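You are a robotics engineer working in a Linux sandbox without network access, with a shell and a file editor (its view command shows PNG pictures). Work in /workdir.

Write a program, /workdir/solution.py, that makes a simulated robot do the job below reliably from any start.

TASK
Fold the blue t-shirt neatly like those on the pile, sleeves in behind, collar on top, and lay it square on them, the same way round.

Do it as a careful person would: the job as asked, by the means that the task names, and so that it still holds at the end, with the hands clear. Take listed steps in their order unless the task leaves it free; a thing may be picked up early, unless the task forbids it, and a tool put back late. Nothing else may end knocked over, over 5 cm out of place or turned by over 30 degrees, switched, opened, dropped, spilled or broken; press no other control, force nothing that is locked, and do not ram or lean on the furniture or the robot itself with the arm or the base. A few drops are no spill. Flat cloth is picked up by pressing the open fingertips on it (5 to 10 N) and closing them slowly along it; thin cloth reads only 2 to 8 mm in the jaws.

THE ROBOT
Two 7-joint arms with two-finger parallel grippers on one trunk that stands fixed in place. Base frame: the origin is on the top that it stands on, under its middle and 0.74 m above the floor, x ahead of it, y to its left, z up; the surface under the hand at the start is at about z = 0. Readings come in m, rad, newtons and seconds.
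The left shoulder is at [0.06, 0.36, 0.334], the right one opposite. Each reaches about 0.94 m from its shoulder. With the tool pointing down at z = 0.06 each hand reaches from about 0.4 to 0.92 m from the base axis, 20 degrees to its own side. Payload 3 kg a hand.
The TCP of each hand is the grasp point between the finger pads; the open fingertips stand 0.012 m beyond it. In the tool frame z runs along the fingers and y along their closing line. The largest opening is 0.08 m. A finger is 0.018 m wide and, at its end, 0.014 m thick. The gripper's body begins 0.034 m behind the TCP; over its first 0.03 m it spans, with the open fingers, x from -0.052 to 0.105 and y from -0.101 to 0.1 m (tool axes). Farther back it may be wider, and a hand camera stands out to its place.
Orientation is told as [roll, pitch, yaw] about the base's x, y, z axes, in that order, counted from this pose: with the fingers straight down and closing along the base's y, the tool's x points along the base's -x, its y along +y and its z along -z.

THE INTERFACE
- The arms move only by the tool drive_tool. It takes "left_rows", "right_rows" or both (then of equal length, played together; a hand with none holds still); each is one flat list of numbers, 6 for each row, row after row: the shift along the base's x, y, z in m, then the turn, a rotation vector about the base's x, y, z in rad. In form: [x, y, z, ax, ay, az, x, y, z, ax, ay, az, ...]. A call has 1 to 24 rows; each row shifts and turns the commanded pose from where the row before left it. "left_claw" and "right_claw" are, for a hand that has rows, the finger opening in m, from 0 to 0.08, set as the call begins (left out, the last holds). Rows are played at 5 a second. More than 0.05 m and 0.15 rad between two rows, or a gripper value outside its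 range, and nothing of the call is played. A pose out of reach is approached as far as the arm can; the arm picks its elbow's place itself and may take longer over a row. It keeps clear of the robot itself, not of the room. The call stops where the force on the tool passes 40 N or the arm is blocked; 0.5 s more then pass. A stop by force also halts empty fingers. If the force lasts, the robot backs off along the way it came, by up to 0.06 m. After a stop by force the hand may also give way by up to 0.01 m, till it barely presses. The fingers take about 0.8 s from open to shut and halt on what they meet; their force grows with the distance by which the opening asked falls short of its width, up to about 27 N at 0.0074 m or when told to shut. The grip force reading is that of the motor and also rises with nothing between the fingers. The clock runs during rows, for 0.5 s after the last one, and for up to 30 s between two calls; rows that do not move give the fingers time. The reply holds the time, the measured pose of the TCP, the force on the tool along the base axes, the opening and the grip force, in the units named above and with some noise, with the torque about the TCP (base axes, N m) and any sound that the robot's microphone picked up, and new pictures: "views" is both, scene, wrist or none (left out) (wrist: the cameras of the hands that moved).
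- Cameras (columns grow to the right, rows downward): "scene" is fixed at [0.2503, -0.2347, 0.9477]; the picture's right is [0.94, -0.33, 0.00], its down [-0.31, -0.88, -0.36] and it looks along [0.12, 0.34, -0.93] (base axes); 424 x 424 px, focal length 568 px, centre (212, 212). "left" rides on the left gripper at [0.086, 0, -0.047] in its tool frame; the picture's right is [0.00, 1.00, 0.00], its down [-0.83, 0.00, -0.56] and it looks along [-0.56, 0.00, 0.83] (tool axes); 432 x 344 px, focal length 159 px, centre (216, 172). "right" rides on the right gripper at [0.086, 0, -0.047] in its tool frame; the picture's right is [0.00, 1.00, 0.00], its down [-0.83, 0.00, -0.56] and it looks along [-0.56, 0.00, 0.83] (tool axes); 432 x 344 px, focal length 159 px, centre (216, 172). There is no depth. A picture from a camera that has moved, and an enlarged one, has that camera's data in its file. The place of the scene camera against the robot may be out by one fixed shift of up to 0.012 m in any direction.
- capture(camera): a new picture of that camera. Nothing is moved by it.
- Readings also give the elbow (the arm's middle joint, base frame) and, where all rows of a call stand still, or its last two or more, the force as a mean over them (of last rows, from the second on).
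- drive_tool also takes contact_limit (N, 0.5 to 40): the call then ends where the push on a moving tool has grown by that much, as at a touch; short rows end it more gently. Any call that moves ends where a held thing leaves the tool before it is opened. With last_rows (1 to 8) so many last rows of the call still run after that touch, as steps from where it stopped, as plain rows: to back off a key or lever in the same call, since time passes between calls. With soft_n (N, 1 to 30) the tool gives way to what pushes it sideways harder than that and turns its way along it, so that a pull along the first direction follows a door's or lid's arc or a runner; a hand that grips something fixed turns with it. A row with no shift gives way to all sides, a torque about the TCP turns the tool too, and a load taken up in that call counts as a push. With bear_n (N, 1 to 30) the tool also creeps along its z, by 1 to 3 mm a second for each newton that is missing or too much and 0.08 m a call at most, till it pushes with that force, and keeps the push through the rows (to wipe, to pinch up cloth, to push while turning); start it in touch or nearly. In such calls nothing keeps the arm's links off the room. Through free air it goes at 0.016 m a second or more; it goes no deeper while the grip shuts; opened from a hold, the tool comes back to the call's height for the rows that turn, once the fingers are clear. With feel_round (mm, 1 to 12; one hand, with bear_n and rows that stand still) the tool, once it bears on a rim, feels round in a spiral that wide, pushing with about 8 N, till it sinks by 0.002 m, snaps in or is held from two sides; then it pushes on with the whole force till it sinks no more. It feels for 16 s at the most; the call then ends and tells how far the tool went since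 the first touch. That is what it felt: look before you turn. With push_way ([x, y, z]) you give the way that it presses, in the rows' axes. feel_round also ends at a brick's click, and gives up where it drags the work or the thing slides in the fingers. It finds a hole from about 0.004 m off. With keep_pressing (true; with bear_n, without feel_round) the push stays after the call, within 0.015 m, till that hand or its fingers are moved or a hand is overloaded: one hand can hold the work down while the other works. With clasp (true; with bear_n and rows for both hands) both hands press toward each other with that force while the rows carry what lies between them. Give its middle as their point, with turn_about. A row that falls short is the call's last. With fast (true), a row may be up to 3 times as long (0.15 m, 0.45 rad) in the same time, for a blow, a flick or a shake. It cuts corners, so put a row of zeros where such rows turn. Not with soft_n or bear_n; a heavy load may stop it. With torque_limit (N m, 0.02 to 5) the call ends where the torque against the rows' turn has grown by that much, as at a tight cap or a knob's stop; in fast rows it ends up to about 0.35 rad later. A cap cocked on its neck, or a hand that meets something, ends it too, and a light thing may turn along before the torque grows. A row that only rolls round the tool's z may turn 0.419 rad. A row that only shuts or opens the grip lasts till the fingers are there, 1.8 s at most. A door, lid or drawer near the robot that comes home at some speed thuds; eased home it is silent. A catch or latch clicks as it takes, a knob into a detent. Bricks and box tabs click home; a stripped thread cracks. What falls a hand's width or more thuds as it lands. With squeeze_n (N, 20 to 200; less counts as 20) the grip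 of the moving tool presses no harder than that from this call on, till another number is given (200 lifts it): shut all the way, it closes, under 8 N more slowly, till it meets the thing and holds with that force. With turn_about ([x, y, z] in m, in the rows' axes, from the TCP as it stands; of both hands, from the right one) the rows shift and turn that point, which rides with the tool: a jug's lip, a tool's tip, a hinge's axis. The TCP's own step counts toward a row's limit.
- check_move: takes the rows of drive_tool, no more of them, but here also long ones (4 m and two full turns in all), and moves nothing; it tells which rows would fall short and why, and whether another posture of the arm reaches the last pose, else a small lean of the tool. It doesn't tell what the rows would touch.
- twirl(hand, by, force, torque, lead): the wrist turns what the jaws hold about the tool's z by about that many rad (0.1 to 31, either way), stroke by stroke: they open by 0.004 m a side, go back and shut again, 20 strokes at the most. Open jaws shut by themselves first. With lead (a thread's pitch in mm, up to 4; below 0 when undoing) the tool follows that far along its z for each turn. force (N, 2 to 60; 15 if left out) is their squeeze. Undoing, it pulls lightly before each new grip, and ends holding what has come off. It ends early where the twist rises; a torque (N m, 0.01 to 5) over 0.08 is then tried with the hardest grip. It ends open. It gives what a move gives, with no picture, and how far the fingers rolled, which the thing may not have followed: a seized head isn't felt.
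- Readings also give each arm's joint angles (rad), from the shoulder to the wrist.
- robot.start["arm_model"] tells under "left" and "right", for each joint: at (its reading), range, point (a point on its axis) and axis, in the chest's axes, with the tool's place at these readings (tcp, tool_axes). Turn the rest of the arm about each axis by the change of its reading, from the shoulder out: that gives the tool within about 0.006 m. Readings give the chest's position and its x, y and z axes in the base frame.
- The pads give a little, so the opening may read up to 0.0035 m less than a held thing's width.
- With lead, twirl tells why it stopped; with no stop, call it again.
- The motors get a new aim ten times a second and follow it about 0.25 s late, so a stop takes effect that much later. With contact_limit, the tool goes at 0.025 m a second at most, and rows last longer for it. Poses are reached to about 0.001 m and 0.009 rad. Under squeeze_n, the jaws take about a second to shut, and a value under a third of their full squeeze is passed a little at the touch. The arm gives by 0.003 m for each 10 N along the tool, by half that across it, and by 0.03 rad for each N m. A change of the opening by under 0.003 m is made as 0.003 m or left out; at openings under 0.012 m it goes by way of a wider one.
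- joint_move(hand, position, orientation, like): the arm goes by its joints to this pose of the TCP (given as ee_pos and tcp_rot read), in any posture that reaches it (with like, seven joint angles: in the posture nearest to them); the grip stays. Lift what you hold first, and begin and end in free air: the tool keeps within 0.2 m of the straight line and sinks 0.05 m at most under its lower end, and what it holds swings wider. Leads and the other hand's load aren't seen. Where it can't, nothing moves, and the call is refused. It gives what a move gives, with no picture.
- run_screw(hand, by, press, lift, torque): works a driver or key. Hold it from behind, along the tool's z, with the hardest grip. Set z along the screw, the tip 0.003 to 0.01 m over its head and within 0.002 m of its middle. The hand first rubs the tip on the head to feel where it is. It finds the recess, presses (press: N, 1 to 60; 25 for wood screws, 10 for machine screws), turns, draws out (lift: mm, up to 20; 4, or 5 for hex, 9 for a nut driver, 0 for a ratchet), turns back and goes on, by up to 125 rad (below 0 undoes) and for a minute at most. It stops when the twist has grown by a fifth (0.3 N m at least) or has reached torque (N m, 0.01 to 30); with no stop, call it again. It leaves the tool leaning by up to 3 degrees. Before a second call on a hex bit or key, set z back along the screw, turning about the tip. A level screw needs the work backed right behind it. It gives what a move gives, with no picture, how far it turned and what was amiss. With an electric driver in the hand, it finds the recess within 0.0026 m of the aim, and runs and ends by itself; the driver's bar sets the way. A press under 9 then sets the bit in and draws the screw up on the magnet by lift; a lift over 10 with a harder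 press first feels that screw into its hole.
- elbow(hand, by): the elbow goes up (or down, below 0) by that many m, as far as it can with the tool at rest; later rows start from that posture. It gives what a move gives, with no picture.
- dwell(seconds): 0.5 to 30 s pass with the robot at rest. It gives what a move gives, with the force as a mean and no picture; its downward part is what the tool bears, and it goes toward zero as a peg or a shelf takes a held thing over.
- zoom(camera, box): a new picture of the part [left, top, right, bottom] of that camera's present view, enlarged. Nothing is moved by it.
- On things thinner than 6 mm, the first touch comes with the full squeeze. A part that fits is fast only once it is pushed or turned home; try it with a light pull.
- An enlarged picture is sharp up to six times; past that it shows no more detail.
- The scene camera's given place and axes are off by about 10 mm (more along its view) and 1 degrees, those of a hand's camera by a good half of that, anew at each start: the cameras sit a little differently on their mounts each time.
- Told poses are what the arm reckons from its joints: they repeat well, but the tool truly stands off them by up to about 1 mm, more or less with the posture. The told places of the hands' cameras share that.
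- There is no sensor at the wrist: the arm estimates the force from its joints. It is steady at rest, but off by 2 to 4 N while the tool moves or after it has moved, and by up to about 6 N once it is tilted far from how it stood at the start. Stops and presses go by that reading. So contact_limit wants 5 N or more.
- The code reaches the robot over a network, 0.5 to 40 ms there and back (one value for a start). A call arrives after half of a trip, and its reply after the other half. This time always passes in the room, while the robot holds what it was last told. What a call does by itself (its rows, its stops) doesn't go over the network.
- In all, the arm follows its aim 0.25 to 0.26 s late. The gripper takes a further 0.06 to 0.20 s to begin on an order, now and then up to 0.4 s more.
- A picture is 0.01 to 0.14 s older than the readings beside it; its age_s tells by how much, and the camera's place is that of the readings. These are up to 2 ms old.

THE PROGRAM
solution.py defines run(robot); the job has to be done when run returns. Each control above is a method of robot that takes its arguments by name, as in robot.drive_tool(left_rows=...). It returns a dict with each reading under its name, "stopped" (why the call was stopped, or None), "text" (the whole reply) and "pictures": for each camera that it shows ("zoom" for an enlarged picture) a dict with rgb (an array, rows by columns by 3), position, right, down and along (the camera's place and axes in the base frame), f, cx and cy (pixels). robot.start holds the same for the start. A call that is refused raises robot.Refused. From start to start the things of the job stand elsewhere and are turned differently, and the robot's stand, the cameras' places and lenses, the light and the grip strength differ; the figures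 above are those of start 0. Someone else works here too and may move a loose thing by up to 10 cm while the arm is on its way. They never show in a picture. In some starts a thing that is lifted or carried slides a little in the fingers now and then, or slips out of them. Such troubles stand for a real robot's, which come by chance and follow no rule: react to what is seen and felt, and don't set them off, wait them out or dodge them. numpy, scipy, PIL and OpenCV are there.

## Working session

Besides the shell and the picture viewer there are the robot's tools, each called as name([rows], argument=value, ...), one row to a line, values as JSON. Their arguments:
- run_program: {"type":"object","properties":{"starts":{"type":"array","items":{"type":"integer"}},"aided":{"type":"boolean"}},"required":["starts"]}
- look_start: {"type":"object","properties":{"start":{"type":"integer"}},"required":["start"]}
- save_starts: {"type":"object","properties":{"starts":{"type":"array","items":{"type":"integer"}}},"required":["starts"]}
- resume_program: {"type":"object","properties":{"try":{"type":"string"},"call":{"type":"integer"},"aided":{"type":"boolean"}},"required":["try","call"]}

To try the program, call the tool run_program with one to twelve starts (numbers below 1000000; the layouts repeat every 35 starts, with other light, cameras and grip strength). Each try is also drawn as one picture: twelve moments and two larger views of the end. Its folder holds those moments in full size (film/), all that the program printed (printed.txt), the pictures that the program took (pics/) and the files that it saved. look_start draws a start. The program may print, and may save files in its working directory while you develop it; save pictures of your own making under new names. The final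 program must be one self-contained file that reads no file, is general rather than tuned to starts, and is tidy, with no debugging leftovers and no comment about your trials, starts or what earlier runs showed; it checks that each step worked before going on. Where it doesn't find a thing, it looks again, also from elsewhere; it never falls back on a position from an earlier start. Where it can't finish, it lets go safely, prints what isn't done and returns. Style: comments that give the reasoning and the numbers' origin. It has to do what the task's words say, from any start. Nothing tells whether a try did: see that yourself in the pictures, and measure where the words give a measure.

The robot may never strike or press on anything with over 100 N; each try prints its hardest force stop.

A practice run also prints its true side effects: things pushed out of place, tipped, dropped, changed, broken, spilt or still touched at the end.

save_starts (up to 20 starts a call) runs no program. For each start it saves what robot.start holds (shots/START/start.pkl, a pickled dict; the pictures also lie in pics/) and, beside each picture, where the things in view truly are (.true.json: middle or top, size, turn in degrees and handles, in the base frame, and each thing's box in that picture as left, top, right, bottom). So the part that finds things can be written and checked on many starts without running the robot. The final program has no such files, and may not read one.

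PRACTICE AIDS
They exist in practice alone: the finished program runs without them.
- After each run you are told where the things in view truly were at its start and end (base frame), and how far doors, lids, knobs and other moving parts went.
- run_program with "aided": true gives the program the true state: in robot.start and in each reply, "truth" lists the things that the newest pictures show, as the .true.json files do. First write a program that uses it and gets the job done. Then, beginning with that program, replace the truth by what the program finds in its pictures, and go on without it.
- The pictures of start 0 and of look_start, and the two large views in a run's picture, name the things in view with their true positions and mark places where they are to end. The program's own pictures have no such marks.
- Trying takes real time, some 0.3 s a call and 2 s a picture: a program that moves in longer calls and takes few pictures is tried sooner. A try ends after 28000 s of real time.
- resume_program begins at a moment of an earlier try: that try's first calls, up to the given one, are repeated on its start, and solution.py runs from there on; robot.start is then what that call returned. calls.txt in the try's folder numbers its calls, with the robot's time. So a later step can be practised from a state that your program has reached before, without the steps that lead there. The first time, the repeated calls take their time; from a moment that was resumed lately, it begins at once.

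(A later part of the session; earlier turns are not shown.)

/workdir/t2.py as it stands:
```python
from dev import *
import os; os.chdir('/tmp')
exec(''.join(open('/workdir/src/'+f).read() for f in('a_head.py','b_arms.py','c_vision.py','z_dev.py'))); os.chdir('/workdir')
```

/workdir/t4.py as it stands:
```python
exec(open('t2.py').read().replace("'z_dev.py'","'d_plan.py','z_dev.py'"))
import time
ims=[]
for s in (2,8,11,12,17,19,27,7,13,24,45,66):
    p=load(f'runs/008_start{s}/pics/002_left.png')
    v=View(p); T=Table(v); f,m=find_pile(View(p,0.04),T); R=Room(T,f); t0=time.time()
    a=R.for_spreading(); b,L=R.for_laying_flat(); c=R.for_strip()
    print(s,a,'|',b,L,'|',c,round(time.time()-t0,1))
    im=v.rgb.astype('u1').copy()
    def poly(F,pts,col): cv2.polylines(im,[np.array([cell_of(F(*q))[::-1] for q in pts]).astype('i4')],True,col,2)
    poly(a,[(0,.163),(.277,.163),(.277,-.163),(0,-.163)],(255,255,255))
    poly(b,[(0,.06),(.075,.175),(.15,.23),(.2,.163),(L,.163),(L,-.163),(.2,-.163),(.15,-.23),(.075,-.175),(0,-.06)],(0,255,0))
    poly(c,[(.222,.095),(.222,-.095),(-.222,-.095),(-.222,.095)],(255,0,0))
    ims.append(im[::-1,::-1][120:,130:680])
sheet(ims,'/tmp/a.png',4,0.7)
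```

```bash
cd /workdir; cat src/e_job.py src/z_dev.py src/x5.py; cat build.sh
```

```text
# ---------------------------------------------------------------- the job

PARK = way([0.42, -0.45, 0.38], 0.5)      # the right hand, out of the left camera's view


def corner(points, frame, end, side):
    """The corner of an outline at one end (+1, -1) of a frame and on one side of it."""
    a, b = (frame.local(points) * [end, side]).T
    return points[np.argmax(np.where(a > a.max() - 0.09, a + b, -np.inf))]


class Job:
    def __init__(self, robot):
        self.arms = Arms(robot)
        self.eye = Eye(self.arms)

    # ------------------------------------------------------------ looking

    def look_from(self, xy, height, yaw=0.0, region=None):
        pose = self.eye.over(xy, height, yaw)
        paths = {"left": [pose, pose]}
        if np.linalg.norm(self.arms.position["right"] - PARK[:3]) > 0.02:
            paths["right"] = [PARK]
        self.arms.go(paths, step=0.1, claw=0.08)
        return self.eye.picture(region=region)

    def survey(self):
        overview = self.look_from((0.5, 0.05), 0.6)
        table = Table(View(overview))
        pile, _ = find_pile(View(overview, PILE_TOP), table)
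        sightings = []
        for xy, height, yaw in (((0.5, 0.05), 0.6, 0.0), ((0.38, 0.2), 0.5, -2.8), ((0.45, 0.3), 0.5, -1.4),
                                ((0.55, 0.3), 0.32, 0.0), ((0.55, 0.4), 0.52, 0.0)):
            picture = self.look_from(xy, height, yaw, square(pile.origin, 0.17, PILE_TOP))
            view = View(picture, PILE_TOP)
            arcs = view.arcs & (np.abs(pile.local(GRID)) < 0.09).all(-1)
            if area(arcs) > 0.001:
                sightings.append((picture, GRID[arcs].mean(0)))
        self.eye.calibrate(sightings)
        table = Table(View(self.eye.corrected(overview, self.eye.error)))
        found, mask = find_pile(View(self.eye.corrected(picture, self.eye.error), PILE_TOP), table)
        log("pile", pile, found, found and rectangle(mask)[1], "table", table.far, np.degrees(bearing(table.out)))
        self.room = Room(table, found or pile)

    def see_shirt(self, xy, half=0.3):
        """Looks down on a place; the view and the shirt's mask."""
        eye = np.array([max(xy[0] + half - 0.16, 0.42), xy[1]])
        self.view = view = View(self.look_from(eye, 0.52, region=square(xy, half)))
        # The pile's top hides the table behind it as well.
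        camera = view.picture["position"]
        above = camera[:2] + (GRID - camera[:2]) * (1 - PILE_TOP / camera[2])
        free = (np.minimum(self.room.off_pile(GRID), self.room.off_pile(above)) > 0.012) & (self.room.table.beyond(GRID) < 0.04)
        found = blobs(opened(view.cloth & free, 0.005), 0.015)
        if not found:
            raise Trouble("the shirt is not in view")
        return found[0]

    # ------------------------------------------------------------ handling

    def pinch(self, places, yaws, opening, thick=0.004, over=0.16):
        arms = self.arms
        arms.go({h: [way(at(places[h], 0.3), yaws[h]), way(at(places[h], over)), way(at(places[h], 0.07))] for h in places},
                step=0.09, claw=opening)
        for h in places:
            self.eye.picture(h)
        free = {h: arms.force[h][2] for h in places}
        arms.go({h: [way(at(places[h], 0.03)), way(at(places[h], 0.0098 + thick))] for h in places})
        for _ in range(4):
            light = [h for h in places if arms.force[h][2] - free[h] < 3.5 and arms.position[h][2] > 0.0125]
            if not light:
                break
            arms.drive({h: np.array([[0, 0, -0.002, 0, 0, 0]]) for h in light})
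        arms.set_jaws(0.0, places)
        if not all(arms.holds(h) for h in places):
            raise Trouble("a pinch caught no cloth")

    def let_go(self, hands=HANDS, opening=0.035):
        arms = self.arms
        arms.set_jaws(opening, hands)
        arms.go({h: [way(arms.position[h] + 0.06 * UP), way(at(arms.position[h], 0.22))] for h in hands}, step=0.07)

    def lift(self, height, spread=0.0, shift=0.0):
        held = self.arms.position
        apart = unit((held["left"] - held["right"])[:2])
        self.arms.go({h: [way(at(held[h][:2] + SIDE[h] * spread * apart + shift, height))] for h in HANDS})

    def abreast(self, frame, half, profile, step=0.045):
        """The hands go side by side, `half` off the frame's line, through a profile of (along, height[, tilt]).

        On the way to its first point they circle their common middle, so that they keep their distance."""
        arms = self.arms
        ends = {h: frame(profile[0][0], s * half) for h, s in SIDE.items()}
        yaws = yaws_for(ends)
        left, right = arms.position["left"], arms.position["right"]
        angle = frame.angle + wrap(bearing(left - right) - QUARTER - frame.angle)
        begin = np.r_[(left + right) / 2, angle, np.linalg.norm(left - right) / 2, arms.yaw["left"], arms.yaw["right"]]
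        end = np.r_[frame(profile[0][0]), profile[0][1], frame.angle, half, yaws["left"], yaws["right"]]
        between = np.linspace(begin, end, 2 + int(abs(frame.angle - angle) / 0.35))[1:-1]
        paths = {}
        for k, (h, s) in enumerate(SIDE.items()):
            paths[h] = [way(at(Frame(p[:2], p[3])(0.0, s * p[4]), p[2]), p[5 + k]) for p in between]
            paths[h] += [way(at(frame(p[0], s * half), p[1]), yaws[h], sum(p[2:]) * frame.across) for p in profile]
        arms.go(paths, step)

    # ------------------------------------------------------------ the steps

    def spread(self, tips, yaws):
        arms = self.arms
        frame = self.room.for_spreading()
        log("spread", frame)
        self.pinch(tips, yaws, 0.045, over=0.2)
        middle = (tips["left"] + tips["right"]) / 2
        self.lift(0.22, 0.012, 0.3 * (frame(0.05) - middle))
        end = 0.085 if self.room.off_pile(frame(0.23, 0.217)) < 0.08 else 0.035
        self.abreast(frame, 0.217, [(0.0, 0.40), (-0.03, 0.33), (-0.03, 0.27), (0.28 - end, end)], step=0.055)
        self.let_go()
        return frame

    def lay_flat(self, mask, lying):
        arms = self.arms
        points = outline(mask)
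        corners = {h: corner(points, lying, -1, SIDE[h]) for h in HANDS}
        hem = Frame((corners["left"] + corners["right"]) / 2, bearing(corners["left"] - corners["right"]) - QUARTER)
        places = {h: corners[h] + 0.015 * (hem.along - SIDE[h] * hem.across) for h in HANDS}
        yaws = {h: yaw + SIDE[h] * np.pi / 4 for h, yaw in yaws_for(places).items()}
        frame, length = self.room.for_laying_flat()
        log("hem", hem, np.linalg.norm(corners["left"] - corners["right"]), "flat", frame, length)
        self.pinch(places, yaws, 0.04)
        pleat = (LENGTH - length) / 2
        profile = [(0.06, 0.5), (-0.01, 0.47), (-0.01, 0.43)]
        if pleat > 0.01:
            profile += [(0.26, 0.17), (0.24 - pleat, 0.16 - pleat)]
        end = 0.075 if self.room.off_pile(frame(length, 0.152)) < 0.06 else 0.035
        profile += [(length - 0.09, 0.1), (length + 0.025 - end, end)]
        self.lift(0.2, 0.0, 0.08 * hem.along)
        self.abreast(frame, 0.152, profile[:2], step=0.055)
        snap(self)
        self.abreast(frame, 0.152, profile[2:])
        self.let_go()
        return frame

    def fold_sides(self, mask, lying):
        arms = self.arms
        points = outline(mask)
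        right = corner(points, lying, 1, -1)
        edge = points[(distance(points, right) < 0.16) & (np.abs(lying.local(points)[:, 0] - lying.local(right)[0]) < 0.04)
                      & (lying.local(points)[:, 1] > lying.local(right)[1] + 0.03)]
        across = unit(edge[np.argsort(distance(edge, right))[-15:]].mean(0) - right)
        hem = Frame(right + (HALF_WIDTH - 0.002) * across, bearing(across) - QUARTER)
        printed = GRID[mask & self.view.arcs].mean(0)
        chest = Frame(printed, bearing(hem.origin - printed))
        a, b = chest.local(points).T
        shoulder = a[np.abs(b + FOLD) < 0.012]
        top = np.median(shoulder[shoulder < 0])
        inset = hem.local(edge[np.argmin(np.abs(hem.local(edge)[:, 1] + FOLD))])[0]
        places = {"right": chest(top + V["inset"], -FOLD), "left": hem(inset - 0.018, -FOLD)}
        frame = self.room.for_strip()
        span = np.linalg.norm(places["left"] - places["right"])
        log("hem", hem, "chest", chest, "top", top, a.min(), "span", span, "strip", frame)
        self.pinch(places, yaws_for(places), V["op2"])
        snap(self)
        span = span + 0.008 if span > 0.345 else 0.395 - V["inset"]
        # The hands go side by side across the strip: toward its left edge, then back to the right one.
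        sweep = Frame(frame(0.2 - span / 2), frame.angle - QUARTER)
        turn = FOLD - V["back"]
        self.lift(0.15, 0.003, 0.06 * chest.across)
        self.abreast(sweep, span / 2, [(turn + 0.2, 0.38)])
        snap(self)
        self.abreast(sweep, span / 2, [(turn + 0.19, 0.33), (turn, V["zr"])], step=0.035)
        snap(self)
        self.abreast(sweep, span / 2, [(turn + 0.08, V["zr"] - 0.025), (FOLD - 0.05, 0.075, V["tilt2"] / 2),
                                       (FOLD, V["z2"], V["tilt2"])], step=0.03)
        snap(self)
        self.let_go(opening=0.025)
        return frame

    def fold_and_stack(self, mask, lying):
        arms, pile = self.arms, self.room.pile
        strip, size = rectangle(mask)
        strip = Frame(strip.origin, lying.angle + wrap(2 * (strip.angle - lying.angle)) / 2)
        a, b = strip.local(GRID[mask]).T
        log("strip", strip, size, "edges", *[np.array([b[abs(a - k) < 0.01].min(), b[abs(a - k) < 0.01].max()])
                                             for k in (-0.15, -0.08, 0, 0.08, 0.15) if (abs(a - k) < 0.01).any()])
        fold = a.min() + 0.228
        edges = b[np.abs(a - fold) < 0.015]
        half = (edges.max() - edges.min()) / 2 - V["inD"]
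        middle = Frame(strip(fold, (edges.max() + edges.min()) / 2), strip.angle)
        places = {h: middle(0.0, s * half) for h, s in SIDE.items()}
        self.pinch(places, yaws_for(places), V["opD"], thick=0.008)
        snap(self)
        half += 0.002
        top = PILE_TOP
        self.lift(top + 0.28, 0.002)
        snap(self)
        self.abreast(pile, half, [(-0.135, top + 0.27)], step=0.04)
        self.abreast(pile, half, [(-0.135, top + 0.225), (-0.04, top + 0.165), (0.065, top + 0.07, V["tiltD"] / 2),
                                  (0.112, top + V["zD"], V["tiltD"])], step=0.03)
        snap(self)
        self.let_go(opening=0.03)


import os, time, json
np.set_printoptions(precision=3,suppress=True,linewidth=200)
_LOG=open('log.txt','a'); _T0=time.time()
try: START=int(os.getcwd().split('start')[-1].split('_')[0])
except ValueError: START=-1
def log(*a): print(*a,file=_LOG,flush=True)
def log_move(arms,r):
    log(f"[{time.time()-_T0:5.0f} {r['clock']:5.1f}]",r['stopped'] or '',*[f"| {h[0]} {arms.position[h]} y{np.degrees(arms.yaw[h]):.0f} F{arms.force[h].round(1)} o{arms.opening[h]*1000:.1f}" for h in HANDS])
    if 'short' in r['text']: log('   TEXT',r['text'][:400].replace('\n',' / '))
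V=dict(inset=0.02,op2=0.04,back=0.225,zr=0.185,z2=0.035,tilt2=0.0,inD=0.022,opD=0.045,zD=0.03,tiltD=0.0)
V.update({5:{},30:dict(tilt2=0.45,tiltD=0.4),10:dict(op2=0.028,opD=0.06),15:dict(back=0.205,tilt2=0.45,z2=0.04),
 33:dict(op2=0.055,tiltD=0.4,opD=0.06),20:dict(back=0.205,zr=0.17,opD=0.03),24:dict(tilt2=0.3,inset=0.03,inD=0.03),19:dict(tilt2=0.45,tiltD=0.4),
 12:dict(op2=0.03,back=0.21),2:dict(tilt2=0.45,back=0.21,tiltD=0.3),16:dict(z2=0.025,zD=0.022),26:dict(back=0.24,tilt2=0.45,z2=0.05,tiltD=0.4,zD=0.04)}.get(START,{}))
def snap(j):
    for c in('left','right'): j.arms.robot.capture(camera=c)
def reachmap(j):
    for z in(0.47,0.25,0.03):
        log('z',z)
        for y in(0.42,0.3,0.22,0.16,0.1,0.05,0,-0.08,-0.16):
            log(' y',y,''.join('#' if j.arms.reaches('left',way([x,y,z],-1.3)) else '.' for x in(0.06,0.1,0.14,0.18,0.22,0.26)))
def run(robot):
    j=Job(robot)
    try:
        j.survey()
        t=[t for t in robot.capture(camera='scene')['truth']+robot.start['truth'] if t['name']=='blue t-shirt'][0]
        c=np.array(t['centre'][:2]); H=Frame(c,bearing(np.array(t['neck'][:2])-c)); log('heap',H,t)
        j.see_shirt(c,0.19)
        if START==16: reachmap(j)
        tips={'left':H(0.078,-0.079),'right':H(-0.107,0.053)}
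        f=j.spread(tips,yaws_for(tips,H.angle-(0.6 if START in(5,10,33,24,12,26) else 0)))
        m=j.see_shirt(f(0.14),0.29); f=j.lay_flat(m,f)
        m=j.see_shirt(f(0.22),0.3); f=j.fold_sides(m,f)
        m=j.see_shirt(f(0.0),0.27); j.fold_and_stack(m,f)
        p=j.room.pile.origin
        j.look_from(p+[0.06,0],0.52,0,square(p,0.2,0.05))
        j.look_from(p+[0.12,-0.25],0.25,0,square(p,0.16,0.05))
    except Trouble as e:
        log('TROUBLE',e); print('TROUBLE',e); snap(j)
#!/bin/bash
# usage: build.sh dev-tail.py
cd /workdir/src; cat a_head.py b_arms.py c_vision.py d_plan.py e_job.py z_dev.py $1 > ../solution.py; cd /tmp; python3 -c "exec(open('/workdir/solution.py').read())"
```

```bash
cd /workdir; cat sheet.py t5.py dev.py mock.py | head -120; ls runs | tr '\n' ' '; ls runs/009_start12 runs/009_start12/pics | tr '\n' ' '; cat runs/009_start12/log.txt | cut -c1-190
```

```text
import sys
from PIL import Image, ImageDraw
def sheet(paths,out,cols=4,scale=1.0,labels=None):
    ims=[Image.open(p).convert('RGB') if isinstance(p,str) else Image.fromarray(p) for p in paths]
    w=int(max(i.width for i in ims)*scale);h=int(max(i.height for i in ims)*scale)
    rows=(len(ims)+cols-1)//cols
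    S=Image.new('RGB',(w*cols,h*rows))
    for k,i in enumerate(ims):
        i=i.resize((int(i.width*scale),int(i.height*scale)),Image.LANCZOS)
        d=ImageDraw.Draw(i); d.text((3,3),str(labels[k]) if labels else (paths[k][-22:] if isinstance(paths[k],str) else str(k)),fill=(255,0,0))
        S.paste(i,((k%cols)*w,(k//cols)*h))
    S.save(out)
if __name__=='__main__':
    sheet(sys.argv[4:],sys.argv[1],int(sys.argv[2]),float(sys.argv[3]))
exec(open('t4.py').read().split('import time')[0])
import re
def err(run):
    t=[l for l in open(run+'/log.txt') if l.startswith('calibration')][-1]
    return np.array(re.findall(r'\[(.*?)\]',t)[0].split(),float)[:6]
def cal(run,f): return Eye.corrected(None,load(f),err(run))
import json,numpy as np,cv2,glob
from PIL import Image
from sheet import sheet
def load(p):
    d={k:(np.array(v) if isinstance(v,list) else v) for k,v in json.load(open(p[:-4]+'.json')).items()}
    d['rgb']=np.array(Image.open(p).convert('RGB')); return d
def proj(p,P):
    P=np.asarray(P,float)-p['position']; d=P@p['along']
    return np.stack([p['cx']+p['f']*(P@p['right'])/d,p['cy']+p['f']*(P@p['down'])/d],-1)
"""dry run of the motion code: kinematic robot that replays pictures"""
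import sys,os,numpy as np,pickle
os.chdir('/tmp'); exec(open('/workdir/solution.py').read()); os.chdir('/workdir')
from dev import load
class Mock:
    class Refused(Exception): pass
    def __init__(s,n):
        s.start=pickle.load(open(f'shots/{n}/start.pkl','rb')); s.r=dict(s.start); s.t=0
    def drive_tool(s,fast=False,**k):
        for h in HANDS:
            if h+'_rows' in k:
                R=Rotation.from_euler('xyz',s.r[h+'_tcp_rot']); p=np.array(s.r[h+'_ee_pos']); rows=np.reshape(k[h+'_rows'],(-1,6)); assert len(rows)<=24
                for r in rows:
                    assert np.linalg.norm(r[:3])<=0.05*(3 if fast else 1) and np.linalg.norm(r[3:])<=0.15*(3 if fast else 1),r
                    p=p+r[:3]; R=Rotation.from_rotvec(r[3:])*R
                s.r[h+'_ee_pos']=p; s.r[h+'_tcp_rot']=R.as_euler('xyz'); s.r[h+'_ft_force']=[0,0,6*(p[2]<0.02)]
                if h+'_claw' in k: s.r[h+'_opening']=max(k[h+'_claw'],0.003)
        s.t+=len(rows)*.2+.5; s.r['clock']=s.t; return dict(s.r)
    def capture(s,camera): return {'pictures':{camera:s.start['pictures'][camera]}}
    def zoom(s,camera,box): print(box); return {'pictures':{'zoom':s.start['pictures'][camera]}}
if __name__=='__main__':
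    open('/tmp/log.txt','w'); m=Mock(30); j=Job(m)
    T=Table(View(load('runs/008_start45/pics/002_left.png'))); j.room=Room(T,Frame((0.443,0.275),-0.05))
    j.look_from((0.5,0.05),0.6,0,square(np.array([.44,.27]),.17,.048)); j.look_from((0.38,0.2),0.5,-2.8,square(np.array([.44,.27]),.17,.048))
    tips={'left':np.array([.349,.07]),'right':np.array([.517,-.083])}
    f=j.spread(tips,yaws_for(tips))
    j.look_from=lambda *a,**k:load('runs/007_start30/pics/008_zoom.png')
    mask=j.see_shirt(f(.14)); f=j.lay_flat(mask,f)
    mask=(abs(f.local(GRID)-[.22,0])<[.22,.161]).all(-1); j.view.arcs=distance(GRID,f(.13))<.03
    f=j.fold_sides(mask,f); mask=(abs(f.local(GRID))<[.22,.095]).all(-1); j.fold_and_stack(mask,f)
002_start1 004_start0 005_start0 005_start14 005_start24 005_start6 006_start14 006_start16 006_start22 006_start25 006_start34 006_start6 007_start15 007_start20 007_start22 007_start25 007_start30 007_start31 007_start32 007_start34 008_start11 008_start12 008_start13 008_start17 008_start19 008_start2 008_start24 008_start27 008_start45 008_start66 008_start7 008_start8 009_start10 009_start12 009_start15 009_start16 009_start19 009_start2 009_start20 009_start24 009_start26 009_start30 009_start33 009_start5 runs/009_start12: calls.txt film film.png log.txt pics printed.txt solution.py  runs/009_start12/pics: 000_left.json 000_left.png 000_right.json 000_right.png 000_scene.json 000_scene.png 002_left.json 002_left.png 004_zoom.json 004_zoom.png 007_zoom.json 007_zoom.png 009_zoom.json 009_zoom.png 011_zoom.json 011_zoom.png 014_zoom.json 014_zoom.png 015_scene.json 015_scene.png 017_zoom.json 017_zoom.png 019_left.json 019_left.png 020_right.json 020_right.png 030_zoom.json 030_zoom.png 033_left.json 033_left.png 034_right.json 034_right.png 041_left.json 041_left.png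 042_right.json 042_right.png 048_zoom.json 048_zoom.png 051_right.json 051_right.png 052_left.json 052_left.png 056_left.json 056_left.png 057_right.json 057_right.png 060_left.json 060_left.png 061_right.json 061_right.png 064_left.json 064_left.png 065_right.json 065_right.png 067_left.json 067_left.png 068_right.json 068_right.png 073_zoom.json 073_zoom.png 076_left.json 076_left.png 077_right.json 077_right.png 083_left.json 083_left.png 084_right.json 084_right.png 086_left.json 086_left.png 087_right.json 087_right.png 091_left.json 091_left.png 092_right.json 092_right.png 097_left.json 097_left.png 098_right.json 098_right.png [    2   1.9]  | l [0.544 0.05  0.513] y0 F[-0.9  1.   1.4] o80.0 | r [ 0.42 -0.45  0.38] y29 F[-0.4  0.1  1.2] o80.0
[    6   3.3]  | l [0.545 0.05  0.513] y-0 F[-0.8  1.1  1.1] o80.0 | r [ 0.42 -0.45  0.38] y29 F[-0.4  0.1  1.2] o80.0
[   11   6.3]  | l [0.337 0.185 0.413] y-160 F[ 0.3 -0.3  1. ] o80.0 | r [ 0.42 -0.45  0.38] y29 F[0.8 0.4 0.9] o80.0
[   17   8.2]  | l [0.458 0.256 0.412] y-80 F[-0.3  0.7  0.5] o80.0 | r [ 0.42 -0.45  0.38] y29 F[0.2 1.  1.1] o80.0
[   21  10.0]  | l [0.594 0.299 0.232] y-0 F[-0.2  0.8  1.4] o80.0 | r [ 0.42 -0.45  0.38] y29 F[1.  0.4 1.7] o80.0
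[   25  11.4]  | l [0.595 0.401 0.434] y0 F[-0.3  0.7  0.9] o80.0 | r [ 0.42 -0.45  0.38] y29 F[ 1.  -0.1  1.7] o80.0
calibration [-0.001  0.005 -0.008  0.    -0.001 -0.009  0.615  0.237] [ 0.4 -0.1  0.3 -0.2 -0.6 -0.1 -0.  -0.1 -0.1  0.7 -0.1  0.6 -0.8  0.1 -0.2 -1.8]
pile (0.599, 0.240) at -30 deg (0.597, 0.253) at -33 deg [0.22  0.188] table 0.4200000000000001 -45.0
heap (0.281, 0.046) at 139 deg {'name': 'blue t-shirt', 'centre': [0.281, 0.046, 0.035], 'corners': [[0.24, -0.047, 0.003], [0.334, -0.069, 0.006], [0.34, 0.13, 0.005], [0.188, 0.119, 0.005]
[   31  13.5]  | l [0.465 0.045 0.433] y0 F[-0.7  1.7  1.6] o80.0 | r [ 0.42 -0.45  0.38] y29 F[-0.1  0.2  0.4] o80.0
spread (0.250, 0.010) at 30 deg
[   37  16.7]  | l [0.273 0.157 0.07 ] y-75 F[-0.8  0.3  1.3] o45.1 | r [ 0.327 -0.064  0.07 ] y105 F[ 0.7 -2.3  0.9] o45.1
[   81  18.2]  | l [0.273 0.157 0.015] y-75 F[-0.4  0.  10.5] o44.9 | r [ 0.328 -0.064  0.015] y105 F[1.  0.4 7.6] o45.1
[  120  19.4]  | l [0.272 0.157 0.015] y-75 F[-2.6  1.1 10.4] o4.8 | r [ 0.327 -0.064  0.015] y105 F[-0.1 -1.9  5. ] o2.8
[  237  23.2]  | l [0.268 0.164 0.219] y-75 F[-1.   0.8  1.4] o4.8 | r [ 0.328 -0.079  0.219] y105 F[0.  0.1 1.7] o2.8
[  357  27.6]  | l [0.354 0.32  0.035] y-60 F[-0.6  0.2  1.7] o4.6 | r [ 0.572 -0.056  0.034] y120 F[ 0.2 -0.7  0.3] o2.8
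[  384  28.7]  | l [0.354 0.32  0.035] y-60 F[-1.   0.7  1.8] o34.5 | r [ 0.572 -0.056  0.035] y120 F[-0.6 -0.6  0.9] o34.7
[  399  30.1]  | l [0.354 0.321 0.22 ] y-60 F[-1.7 -0.1 -0.5] o34.5 | r [ 0.571 -0.056  0.22 ] y120 F[0.1 1.4 1.8] o34.7
[  402  32.0]  | l [0.546 0.08  0.433] y-0 F[-1.3  0.6  1.7] o80.0 | r [ 0.42 -0.45  0.38] y28 F[ 0.5 -1.4  1.7] o79.8
hem (0.255, 0.004) at 29 deg 0.29624989451474915 flat (0.140, 0.020) at 20 deg 0.37
[  408  35.8]  | l [0.205 0.128 0.07 ] y-17 F[-0.3  0.5  1.2] o40.0 | r [ 0.333 -0.106  0.07 ] y74 F[-0.3 -1.7 -0.2] o39.8
[  454  36.9]  | l [0.204 0.128 0.015] y-16 F[-1.   0.7  4.8] o40.0 | r [ 0.332 -0.105  0.015] y73 F[-1.4 -1.3  1.6] o39.8
[  465  37.7]  | l [0.205 0.128 0.015] y-16 F[-1.3  0.8  5.3] o40.0 | r [ 0.332 -0.105  0.014] y74 F[-2.9 -2.8  5.1] o39.8
[  480  38.8]  | l [0.205 0.127 0.015] y-16 F[-1.   0.2  5.1] o3.0 | r [ 0.332 -0.104  0.014] y74 F[ 0.2 -0.9  7.7] o3.9
[  514  40.5]  | l [0.274 0.167 0.198] y-16 F[-0.9 -0.9  1.4] o2.8 | r [ 0.401 -0.067  0.198] y74 F[-0.3 -1.5 -0.3] o3.7
[  553  42.8]  | l [0.078 0.158 0.471] y-70 F[ 1.7 -3.8  0.1] o2.8 | r [ 0.182 -0.125  0.47 ] y110 F[-1.9  4.7 -0.5] o3.5
[  621  46.6]  | l [0.39  0.273 0.075] y-70 F[ 0.5 -3.5  2.1] o2.8 | r [ 0.493 -0.013  0.076] y110 F[-0.3  1.2  1.1] o3.5
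[  642  48.2]  | l [0.39  0.272 0.075] y-70 F[-0.7  0.7  1.5] o34.7 | r [ 0.493 -0.013  0.076] y110 F[ 1.  -2.   1.4] o35.4
[  653  49.7]  | l [0.388 0.274 0.22 ] y-70 F[-0.9  0.1  1.2] o34.7 | r [ 0.493 -0.014  0.218] y110 F[0.4 0.6 0.4] o35.4
[  656  52.3]  | l [0.531 0.096 0.432] y0 F[-0.2  0.8  0.6] o80.0 | r [ 0.42  -0.449  0.381] y29 F[-0.5 -1.7  1.5] o80.0
hem (0.438, 0.195) at 41 deg chest (0.224, 0.049) at 34 deg top -0.08974883351551206 -0.1111597619268838 span 0.32316256523576203 strip (0.320, -0.050) at 60 deg
[  662  56.5]  | l [0.486 0.114 0.07 ] y-146 F[-1.1 -0.4  1.9] o29.7 | r [ 0.217 -0.066  0.07 ] y34 F[0.2 0.4 2.8] o29.9
[  678  57.5]  | l [0.487 0.115 0.015] y-146 F[-0.8  0.7  6.2] o29.7 | r [ 0.218 -0.066  0.015] y34 F[ 1.6 -3.9  8.2] o29.9
[  763  63.1]  | l [0.487 0.116 0.015] y-146 F[0.7 0.7 6.4] o3.7 | r [ 0.218 -0.066  0.015] y34 F[ 0.9 -3.2  4.8] o3.0
[  793  64.9]  | l [0.455 0.167 0.148] y-146 F[-1.   0.4  0.6] o3.5 | r [ 0.182 -0.018  0.149] y35 F[-0.8 -0.7  0.6] o2.8
[  824  67.1]  | l [0.491 0.081 0.381] y-120 F[-0.6 -0.4  0.5] o3.5 | r [ 0.303 -0.243  0.38 ] y60 F[ 2.2  2.  -0.5] o2.8
[  859  69.5]  | l [0.318 0.184 0.184] y-120 F[-1.3 -1.1  2.2] o3.5 | r [ 0.131 -0.142  0.186] y60 F[0.5 1.5 0.9] o2.8
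[  908  72.5]  | l [0.499 0.076 0.035] y-120 F[-2.5  0.2  0.8] o3.5 | r [ 0.312 -0.248  0.035] y60 F[-1.3  1.6  1. ] o2.8
[  925  73.7]  | l [0.499 0.077 0.035] y-120 F[-1.5  0.8  0.7] o25.3 | r [ 0.312 -0.248  0.035] y60 F[-1.9  0.1  0.9] o24.8
[  929  74.9]  | l [0.499 0.077 0.22 ] y-120 F[ 0.  -0.8  0.9] o25.3 | r [ 0.311 -0.248  0.22 ] y60 F[-0.3 -0.1 -0.3] o24.8
[  933  77.1]  | l [ 0.475 -0.05   0.432] y0 F[-0.4  0.9  0.9] o80.0 | r [ 0.42  -0.451  0.38 ] y29 F[ 0.9 -0.7 -1.1] o79.8
strip (0.340, -0.052) at 57 deg [0.428 0.203] edges [-0.095  0.082] [-0.099  0.09 ] [-0.1    0.097] [-0.099  0.099] [-0.101  0.096]
[  943  83.3]  | l [0.286 0.001 0.072] y-33 F[-0.8  0.   1. ] o45.1 | r [ 0.412 -0.08   0.069] y147 F[ 0.6 -0.2  1.3] o44.6
[  953  84.3]  | l [0.285 0.002 0.018] y-34 F[-1.3  0.1  2.7] o45.1 | r [ 0.414 -0.082  0.018] y147 F[ 1.1 -0.9  1.3] o44.6
[  961  85.0]  | l [0.285 0.003 0.017] y-33 F[-2.1  0.1  4.8] o44.9 | r [ 0.413 -0.082  0.017] y147 F[ 0.7 -1.1  3.9] o44.4
[  970  85.8]  | l [0.285 0.003 0.017] y-33 F[-1.7  0.2  5. ] o44.9 | r [ 0.413 -0.082  0.016] y146 F[ 1.3 -2.   8.1] o44.4
[ 1044  91.3]  | l [0.285 0.003 0.017] y-33 F[-0.9  0.7  7.4] o6.4 | r [ 0.413 -0.082  0.017] y146 F[ 0.1 -0.6  8.4] o8.5
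[ 1094  93.9]  | l [0.284 0.005 0.326] y-34 F[-0.3  0.6  1.5] o6.2 | r [ 0.414 -0.084  0.325] y146 F[ 0.5 -1.3 -2.2] o3.9
[ 1214  99.2]  | l [0.524 0.391 0.318] y-122 F[-0.7  0.9  0.7] o5.7 | r [0.44  0.259 0.318] y58 F[0.1 0.8 1.6] o3.9
[ 1316 102.5]  | l [0.734 0.259 0.079] y-123 F[-1.5  0.8  0.8] o5.7 | r [0.649 0.127 0.078] y57 F[-0.1 -0.7  2.9] o3.9
[ 1337 103.7]  | l [0.734 0.259 0.079] y-123 F[-1.   0.   0.6] o29.9 | r [0.649 0.127 0.078] y57 F[0.  0.  1.6] o29.9
[ 1351 104.9]  | l [0.733 0.259 0.22 ] y-123 F[ 0.3 -0.1  0.9] o29.9 | r [0.649 0.126 0.22 ] y57 F[1.5 0.1 1.3] o29.9
[ 1359 108.3]  | l [0.709 0.254 0.379] y-31 F[-1.   1.   1.4] o79.8 | r [ 0.453 -0.367  0.357] y33 F[ 0.2 -0.1  1.2] o80.0
   TEXT clock: 108.3 / left_ee_pos: [0.709, 0.2541, 0.3788] / left_tcp_rot: [-0.241, 0.375, -0.59] / left_ft_force: [-1.0, 1.0, 1.4] / left_ft_torque: [-0.04, 0.06, 0.11] / left_opening: 0.0
TROUBLE the left hand fell short of [0.7  0.25 0.43]
```

View /workdir/start0/pics/000_scene.png

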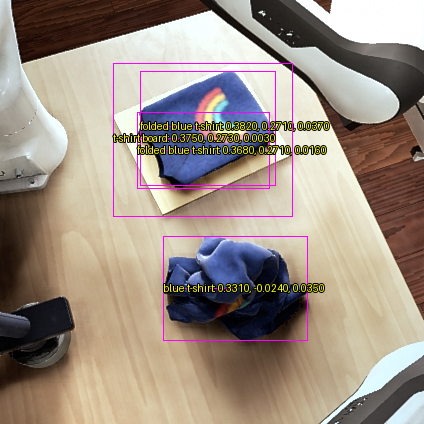

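```bash
cd /workdir; P=runs/009_start12/pics; python3 sheet.py /tmp/a.png 4 0.9 $P/017_zoom.png $P/030_zoom.png $P/048_zoom.png $P/073_zoom.png $P/091_left.png $P/097_left.png runs/009_start12/film/$(ls runs/009_start12/film | tail -1) runs/009_start12/film/$(ls runs/009_start12/film | tail -2 | head -1); ls runs/009_start12/film; python3 -c "
from PIL import Image;print(Image.open('/tmp/a.png').size)"
```

```text
00_0s.png
01_11s.png
02_12s.png
03_28s.png
04_36s.png
05_48s.png
06_56s.png
07_70s.png
08_75s.png
09_91s.png
10_99s.png
11_108s.png
(2304, 720)
```

View /tmp/a.png

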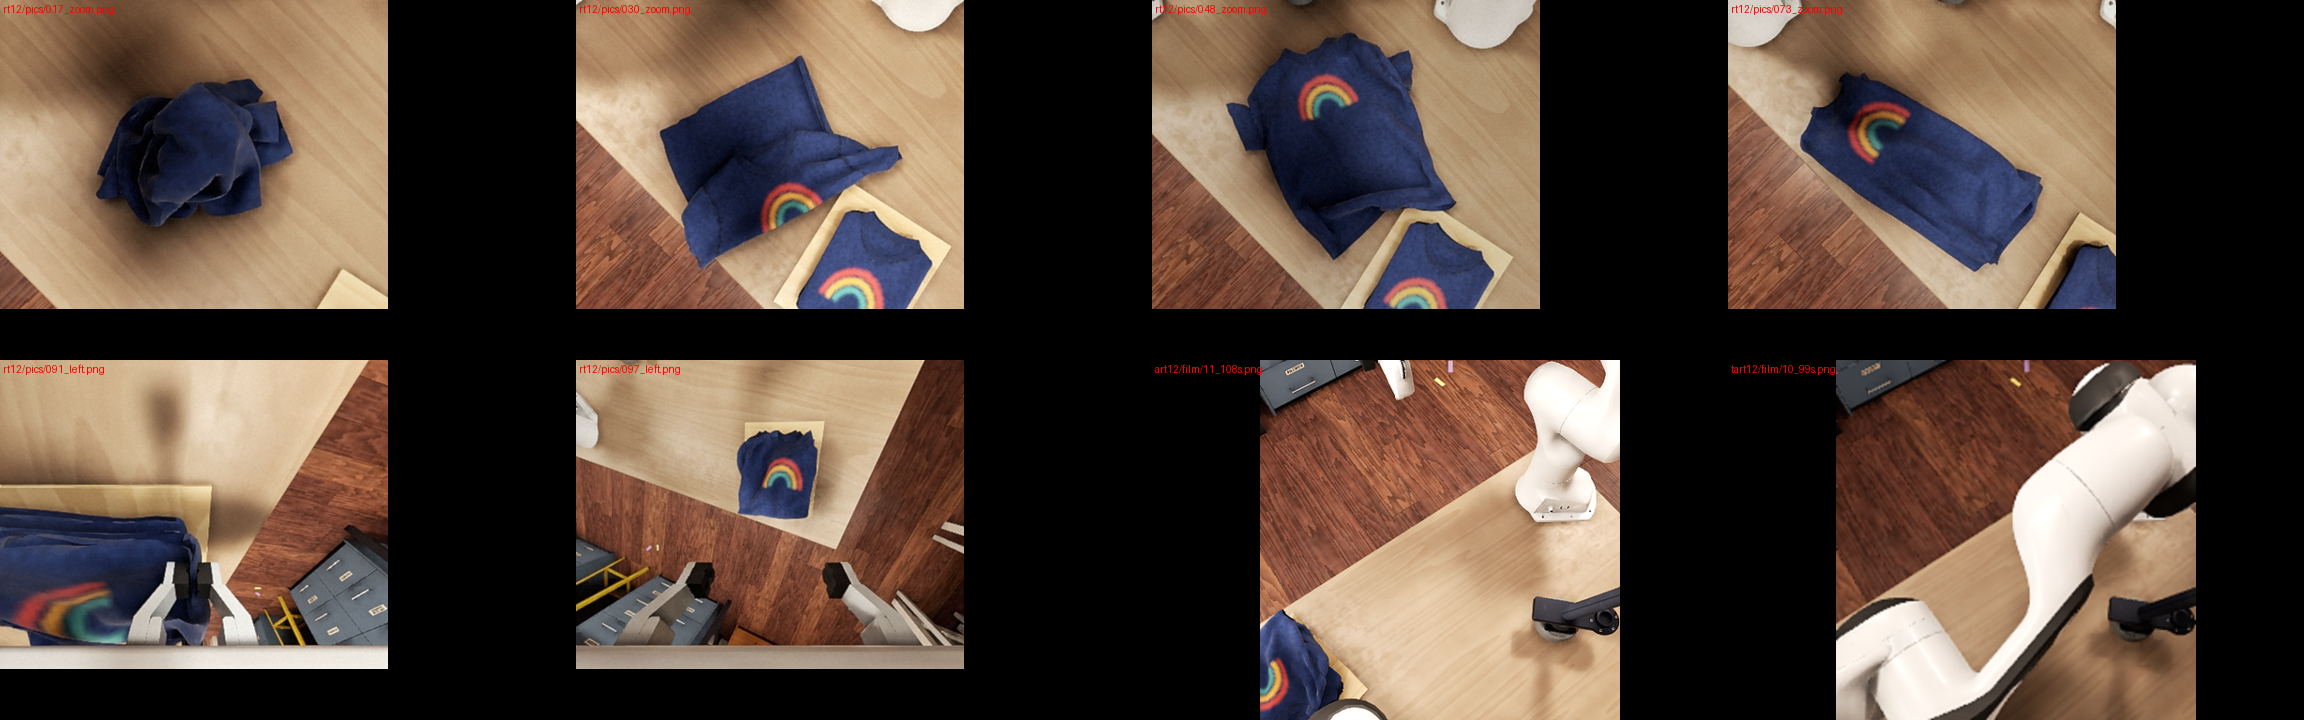

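```bash
cd /workdir; for s in 5 30 10 15 33 20 24 19 2 16 26; do echo "== $s"; tail -4 runs/009_start$s/log.txt | cut -c1-200; done; cat t4.py; cat src/exp2.py
```

```text
== 5
[  273  26.3]  | l [0.485 0.167 0.22 ] y-90 F[ 0.4 -0.2 -0.7] o34.6 | r [ 0.485 -0.267  0.22 ] y90 F[-0.2  0.1  0.5] o34.6
[  277  28.9]  | l [ 0.589 -0.022  0.406] y-12 F[ 1.1 -1.3  0. ] o80.2 | r [ 0.42 -0.45  0.38] y29 F[ 0.5  1.3 -0.3] o80.2
   TEXT clock: 28.9 / left_ee_pos: [0.589, -0.0221, 0.4055] / left_tcp_rot: [-0.115, 0.505, -0.234] / left_ft_force: [1.1, -1.3, 0.0] / left_ft_torque: [0.35, 0.19, -0.02] / left_opening: 0.0802 / lef
TROUBLE the left hand fell short of [ 0.6  -0.05  0.43]
== 30
[  103  18.6]  | l [0.35  0.07  0.016] y-7 F[0.8 0.9 7. ] o44.8 | r [ 0.517 -0.082  0.013] y173 F[-2.9 -2.4  2.4] o44.9
[  124  19.3]  | l [0.35  0.07  0.016] y-7 F[0.8 0.9 6.9] o44.8 | r [ 0.517 -0.082  0.013] y173 F[-4.5 -1.6  5.8] o44.9
[  158  20.3] stopped in row 1 (right hand): the force on the tool passed its limit at 40 N (the readings are from after the stop); the commanded pose is now the measured one | l [0.351 0.069 0.017] y
TROUBLE stopped in row 1 (right hand): the force on the tool passed its limit at 40 N (the readings are from after the stop); the commanded pose is now the measured one
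== 10
[  387  27.7]  | l [0.535 0.168 0.221] y-90 F[-0.3  1.  -1.1] o34.6 | r [ 0.535 -0.267  0.221] y90 F[ 0.  -0.9 -1.7] o34.6
[  401  30.6]  | l [ 0.595 -0.02   0.403] y-13 F[1.9 0.8 0.6] o80.0 | r [ 0.42 -0.45  0.38] y29 F[ 1.3 -1.2 -0.4] o80.0
   TEXT clock: 30.6 / left_ee_pos: [0.5952, -0.0199, 0.4028] / left_tcp_rot: [-0.126, 0.494, -0.257] / left_ft_force: [1.9, 0.8, 0.6] / left_ft_torque: [0.08, 0.04, 0.11] / left_opening: 0.08 / left_g
TROUBLE the left hand fell short of [ 0.6  -0.05  0.43]
== 15
[   53  18.3]  | l [0.388 0.172 0.017] y-37 F[-3.  -0.3 19.6] o45.2 | r [ 0.454 -0.045  0.014] y143 F[-0.4 -0.4  2.8] o44.9
[   72  19.0]  | l [0.388 0.172 0.017] y-37 F[-0.6 -1.1 11.9] o45.2 | r [ 0.454 -0.045  0.013] y143 F[-0.6 -0.5  5.3] o44.9
[  104  20.0] stopped in row 1 (right hand): the force on the tool passed its limit at 40 N (the readings are from after the stop); the commanded pose is now the measured one | l [0.388 0.171 0.018] y
TROUBLE stopped in row 1 (right hand): the force on the tool passed its limit at 40 N (the readings are from after the stop); the commanded pose is now the measured one
== 33
[  348  29.1]  | l [0.485 0.168 0.221] y-90 F[ 1.3  0.4 -0.3] o34.8 | r [ 0.485 -0.267  0.22 ] y90 F[ 1.2 -1.1 -0.4] o35.5
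[  351  31.7]  | l [ 0.59  -0.022  0.406] y-11 F[ 1.3  2.6 -0.4] o80.0 | r [ 0.42  -0.45   0.381] y29 F[1.5 1.  0.6] o80.0
   TEXT clock: 31.7 / left_ee_pos: [0.5897, -0.0221, 0.4056] / left_tcp_rot: [-0.112, 0.511, -0.227] / left_ft_force: [1.3, 2.6, -0.4] / left_ft_torque: [-0.17, 0.0, 0.28] / left_opening: 0.08 / left_
TROUBLE the left hand fell short of [ 0.6  -0.05  0.43]
== 20
[   48  17.6]  | l [0.377 0.16  0.017] y-29 F[0.8 0.5 7.3] o45.0 | r [ 0.475 -0.046  0.013] y151 F[-0.9  1.1  0.5] o45.0
[   67  18.3]  | l [0.377 0.16  0.017] y-29 F[ 1.1  1.3 11.7] o44.9 | r [ 0.476 -0.045  0.012] y151 F[-0.9  0.5  0.6] o45.0
[  101  19.4] stopped in row 1 (right hand): the force on the tool passed its limit at 40 N (the readings are from after the stop); the commanded pose is now the measured one | l [0.377 0.159 0.018] y
TROUBLE stopped in row 1 (right hand): the force on the tool passed its limit at 40 N (the readings are from after the stop); the commanded pose is now the measured one
== 24
[  401  29.2]  | l [ 0.555 -0.062  0.219] y-90 F[ 0.7 -1.8  0. ] o34.8 | r [ 0.554 -0.499  0.221] y90 F[-0.6  0.5 -0.2] o34.6
[  404  31.2]  | l [ 0.575 -0.127  0.284] y-63 F[-0.9 -1.1  1. ] o79.9 | r [ 0.497 -0.478  0.289] y64 F[-0.3 -0.4 -0.8] o79.4
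   TEXT clock: 31.2 / left_ee_pos: [0.5752, -0.1272, 0.2837] / left_tcp_rot: [-0.218, 0.295, -1.138] / left_ft_force: [-0.9, -1.1, 1.0] / left_ft_torque: [-0.08, -0.12, -0.16] / left_opening: 0.0799 /
TROUBLE the left hand fell short of [ 0.62 -0.28  0.43]
== 19
[  688  63.0]  | l [0.494 0.002 0.016] y-166 F[-1.4  1.7  5.9] o39.9 | r [ 0.186 -0.075  0.015] y14 F[0.2 0.2 2.9] o39.9
[  698  63.7]  | l [0.494 0.002 0.016] y-166 F[-1.9 -0.4  5.9] o39.9 | r [ 0.186 -0.075  0.015] y14 F[0.7 0.  4.6] o39.9
[  712  64.6] stopped in row 1 (right hand): the force on the tool passed its limit at 40 N (the readings are from after the stop); the commanded pose is now the measured one | l [0.494 0.002 0.016] y
TROUBLE stopped in row 1 (right hand): the force on the tool passed its limit at 40 N (the readings are from after the stop); the commanded pose is now the measured one
== 2
[   76  18.0]  | l [0.311 0.149 0.017] y-76 F[ 0.3 -0.4  7.2] o44.8 | r [ 0.229 -0.062  0.013] y105 F[-0.7 -0.6 -0.3] o45.1
[   99  18.7]  | l [0.311 0.149 0.017] y-76 F[ 0.8  0.5 10.2] o44.8 | r [ 0.228 -0.062  0.012] y105 F[-0.4  0.3  2.3] o45.1
[  125  19.6] stopped in row 1 (right hand): the force on the tool passed its limit at 40 N (the readings are from after the stop); the commanded pose is now the measured one | l [0.31  0.149 0.017] y
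TROUBLE stopped in row 1 (right hand): the force on the tool passed its limit at 40 N (the readings are from after the stop); the commanded pose is now the measured one
== 16
[  124  24.8]  | l [0.32  0.149 0.017] y-38 F[-0.3  0.5 10.1] o44.8 | r [ 0.383 -0.069  0.014] y142 F[-0.3 -0.1 -0.6] o45.1
[  145  25.6]  | l [0.32  0.149 0.017] y-38 F[0.  0.6 9.1] o44.8 | r [ 0.384 -0.068  0.012] y142 F[-0.9  0.8  1.5] o44.8
[  175  26.6] stopped in row 1 (right hand): the force on the tool passed its limit at 40 N (the readings are from after the stop); the commanded pose is now the measured one | l [0.32  0.147 0.018] y
TROUBLE stopped in row 1 (right hand): the force on the tool passed its limit at 40 N (the readings are from after the stop); the commanded pose is now the measured one
== 26
[  357  27.6]  | l [0.535 0.167 0.22 ] y-90 F[-0.5  0.4  0.7] o35.4 | r [ 0.535 -0.267  0.22 ] y90 F[ 1.2 -0.1  1.5] o34.6
[  363  30.1]  | l [ 0.595 -0.019  0.403] y-13 F[-0.5  0.6 -1.3] o80.0 | r [ 0.42 -0.45  0.38] y29 F[ 1.6 -0.6  1.5] o80.0
   TEXT clock: 30.1 / left_ee_pos: [0.5946, -0.0193, 0.4031] / left_tcp_rot: [-0.128, 0.496, -0.255] / left_ft_force: [-0.5, 0.6, -1.3] / left_ft_torque: [-0.11, 0.07, -0.13] / left_opening: 0.08 / le
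TROUBLE the left hand fell short of [ 0.6  -0.05  0.43]
exec(open('t2.py').read().replace("'z_dev.py'","'d_plan.py','z_dev.py'"))
import time
ims=[]
for s in (2,8,11,12,17,19,27,7,13,24,45,66):
    p=load(f'runs/008_start{s}/pics/002_left.png')
    v=View(p); T=Table(v); f,m=find_pile(View(p,0.04),T); R=Room(T,f); t0=time.time()
    a=R.for_spreading(); b,L=R.for_laying_flat(); c=R.for_strip()
    print(s,a,'|',b,L,'|',c,round(time.time()-t0,1))
    im=v.rgb.astype('u1').copy()
    def poly(F,pts,col): cv2.polylines(im,[np.array([cell_of(F(*q))[::-1] for q in pts]).astype('i4')],True,col,2)
    poly(a,[(0,.163),(.277,.163),(.277,-.163),(0,-.163)],(255,255,255))
    poly(b,[(0,.06),(.075,.175),(.15,.23),(.2,.163),(L,.163),(L,-.163),(.2,-.163),(.15,-.23),(.075,-.175),(0,-.06)],(0,255,0))
    poly(c,[(.222,.095),(.222,-.095),(-.222,-.095),(-.222,.095)],(255,0,0))
    ims.append(im[::-1,::-1][120:,130:680])
sheet(ims,'/tmp/a.png',4,0.7)
def shirt(robot):
    return [t for t in robot.start['truth'] if t['name']=='blue t-shirt'][0]
def run(robot):
    g=Rig(robot); S=int(os.getcwd().split('start')[-1])
    t=shirt(robot); c=np.array(t['centre']); n=np.array(t['neck'])
    u=(n-c)[:2]; u/=np.linalg.norm(u); v=np.array([-u[1],u[0]]); a=np.arctan2(u[1],u[0])%(2*np.pi)-np.pi
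    H=lambda x,y,z=0:np.r_[c[:2]+u*x+v*y,z]
    # left point, right point, slow, lay direction (deg), 
    V={25:((0.076,-0.077),(-0.105,0.055),True,0),
       22:((0.076,-0.077),(-0.105,0.055),False,0),
       34:((0.08,-0.07),(-0.09,0.062),False,0),
       6:((0.08,-0.08),(-0.11,0.05),False,180),
       16:((0.076,-0.077),(-0.095,0.055),False,-70),
       14:((0.076,-0.077),(-0.1,0.06),False,70)}[S]
    A,B=H(*V[0]),H(*V[1]); Z=np.array([0,0,1.])
    g.move(left=[([0.3,0.25,0.3],rot(a/2))],right=[([0.5,-0.25,0.3],rot(1.5))],claw={'left':0.05,'right':0.05},step=0.12,turn=0.4)
    g.move(left=[(A+Z*0.17,rot(a)),(A+Z*0.05,None)],right=[(B+Z*0.17,rot(a+np.pi)),(B+Z*0.05,None)],step=0.09,turn=0.4,tag='over')
    g.move(left=(A+Z*0.015,None),right=(B+Z*0.015,None),step=0.02,tag='down')
    if V[2]: g.still(HANDS,1,{h:0 for h in HANDS},'shut',bear_n=6)
    else: g.still(HANDS,1,{h:0 for h in HANDS},'shut')
    d=np.radians(V[3]); f=np.array([np.cos(d),np.sin(d),0]); 
    d2=0 if V[3]==180 else d
    w=np.array([-np.sin(d2),np.cos(d2),0])
    mid=np.array([0.36,-0.06,0]); start=mid-f*0.19; end=mid+f*0.19
    if V[3]==180: start,end=np.array([0.68,0,0]),np.array([0.28,0,0])
    m0=(A+B)/2; e=(A-B)/np.linalg.norm(A-B)
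    top=m0*0.5+start*0.5
    g.move(left=[(m0+e*0.13+Z*0.25,None),(top+w*0.19+Z*0.52,rot(d2-np.pi/2))],right=[(m0-e*0.13+Z*0.25,None),(top-w*0.19+Z*0.52,rot(d2+np.pi/2))],step=0.06,turn=0.3,tag='lift')
    g.cap('scene'); g.cap('left'); g.cap('right')
    half=0.19
    for k in range(3):
        F0=(np.array(g.r['left_ft_force'])-g.r['right_ft_force'])@w/2
        half+=0.015
        g.move(left=(top+w*half+Z*0.52,None),right=(top-w*half+Z*0.52,None),tag='spread %.3f'%half)
        F=(np.array(g.r['left_ft_force'])-g.r['right_ft_force'])@w/2
        print('tension',F0,F)
        if F<-4: break
    g.cap('scene')
    path=[start+Z*0.42,start+f*0.1+Z*0.28,end-f*0.1+Z*0.1,end+Z*0.025]
    g.move(left=[(p+w*half,None) for p in path],right=[(p-w*half,None) for p in path],tag='lay')
    g.still(HANDS,2,{h:0.04 for h in HANDS},'open')
    g.move(left=[(g.p['left']+w*0.03+Z*0.1,None),([0.4,0.35,0.35],None)],right=[(g.p['right']-w*0.03+Z*0.1,None),look_pose(mid+Z*0.45,mid,[0,1,0])],claw={h:0.08 for h in HANDS},step=0.1,turn=0.3,tag='away')
    g.cap('scene'); g.cap('right'); g.cap('right',[86,68,346,275])
```

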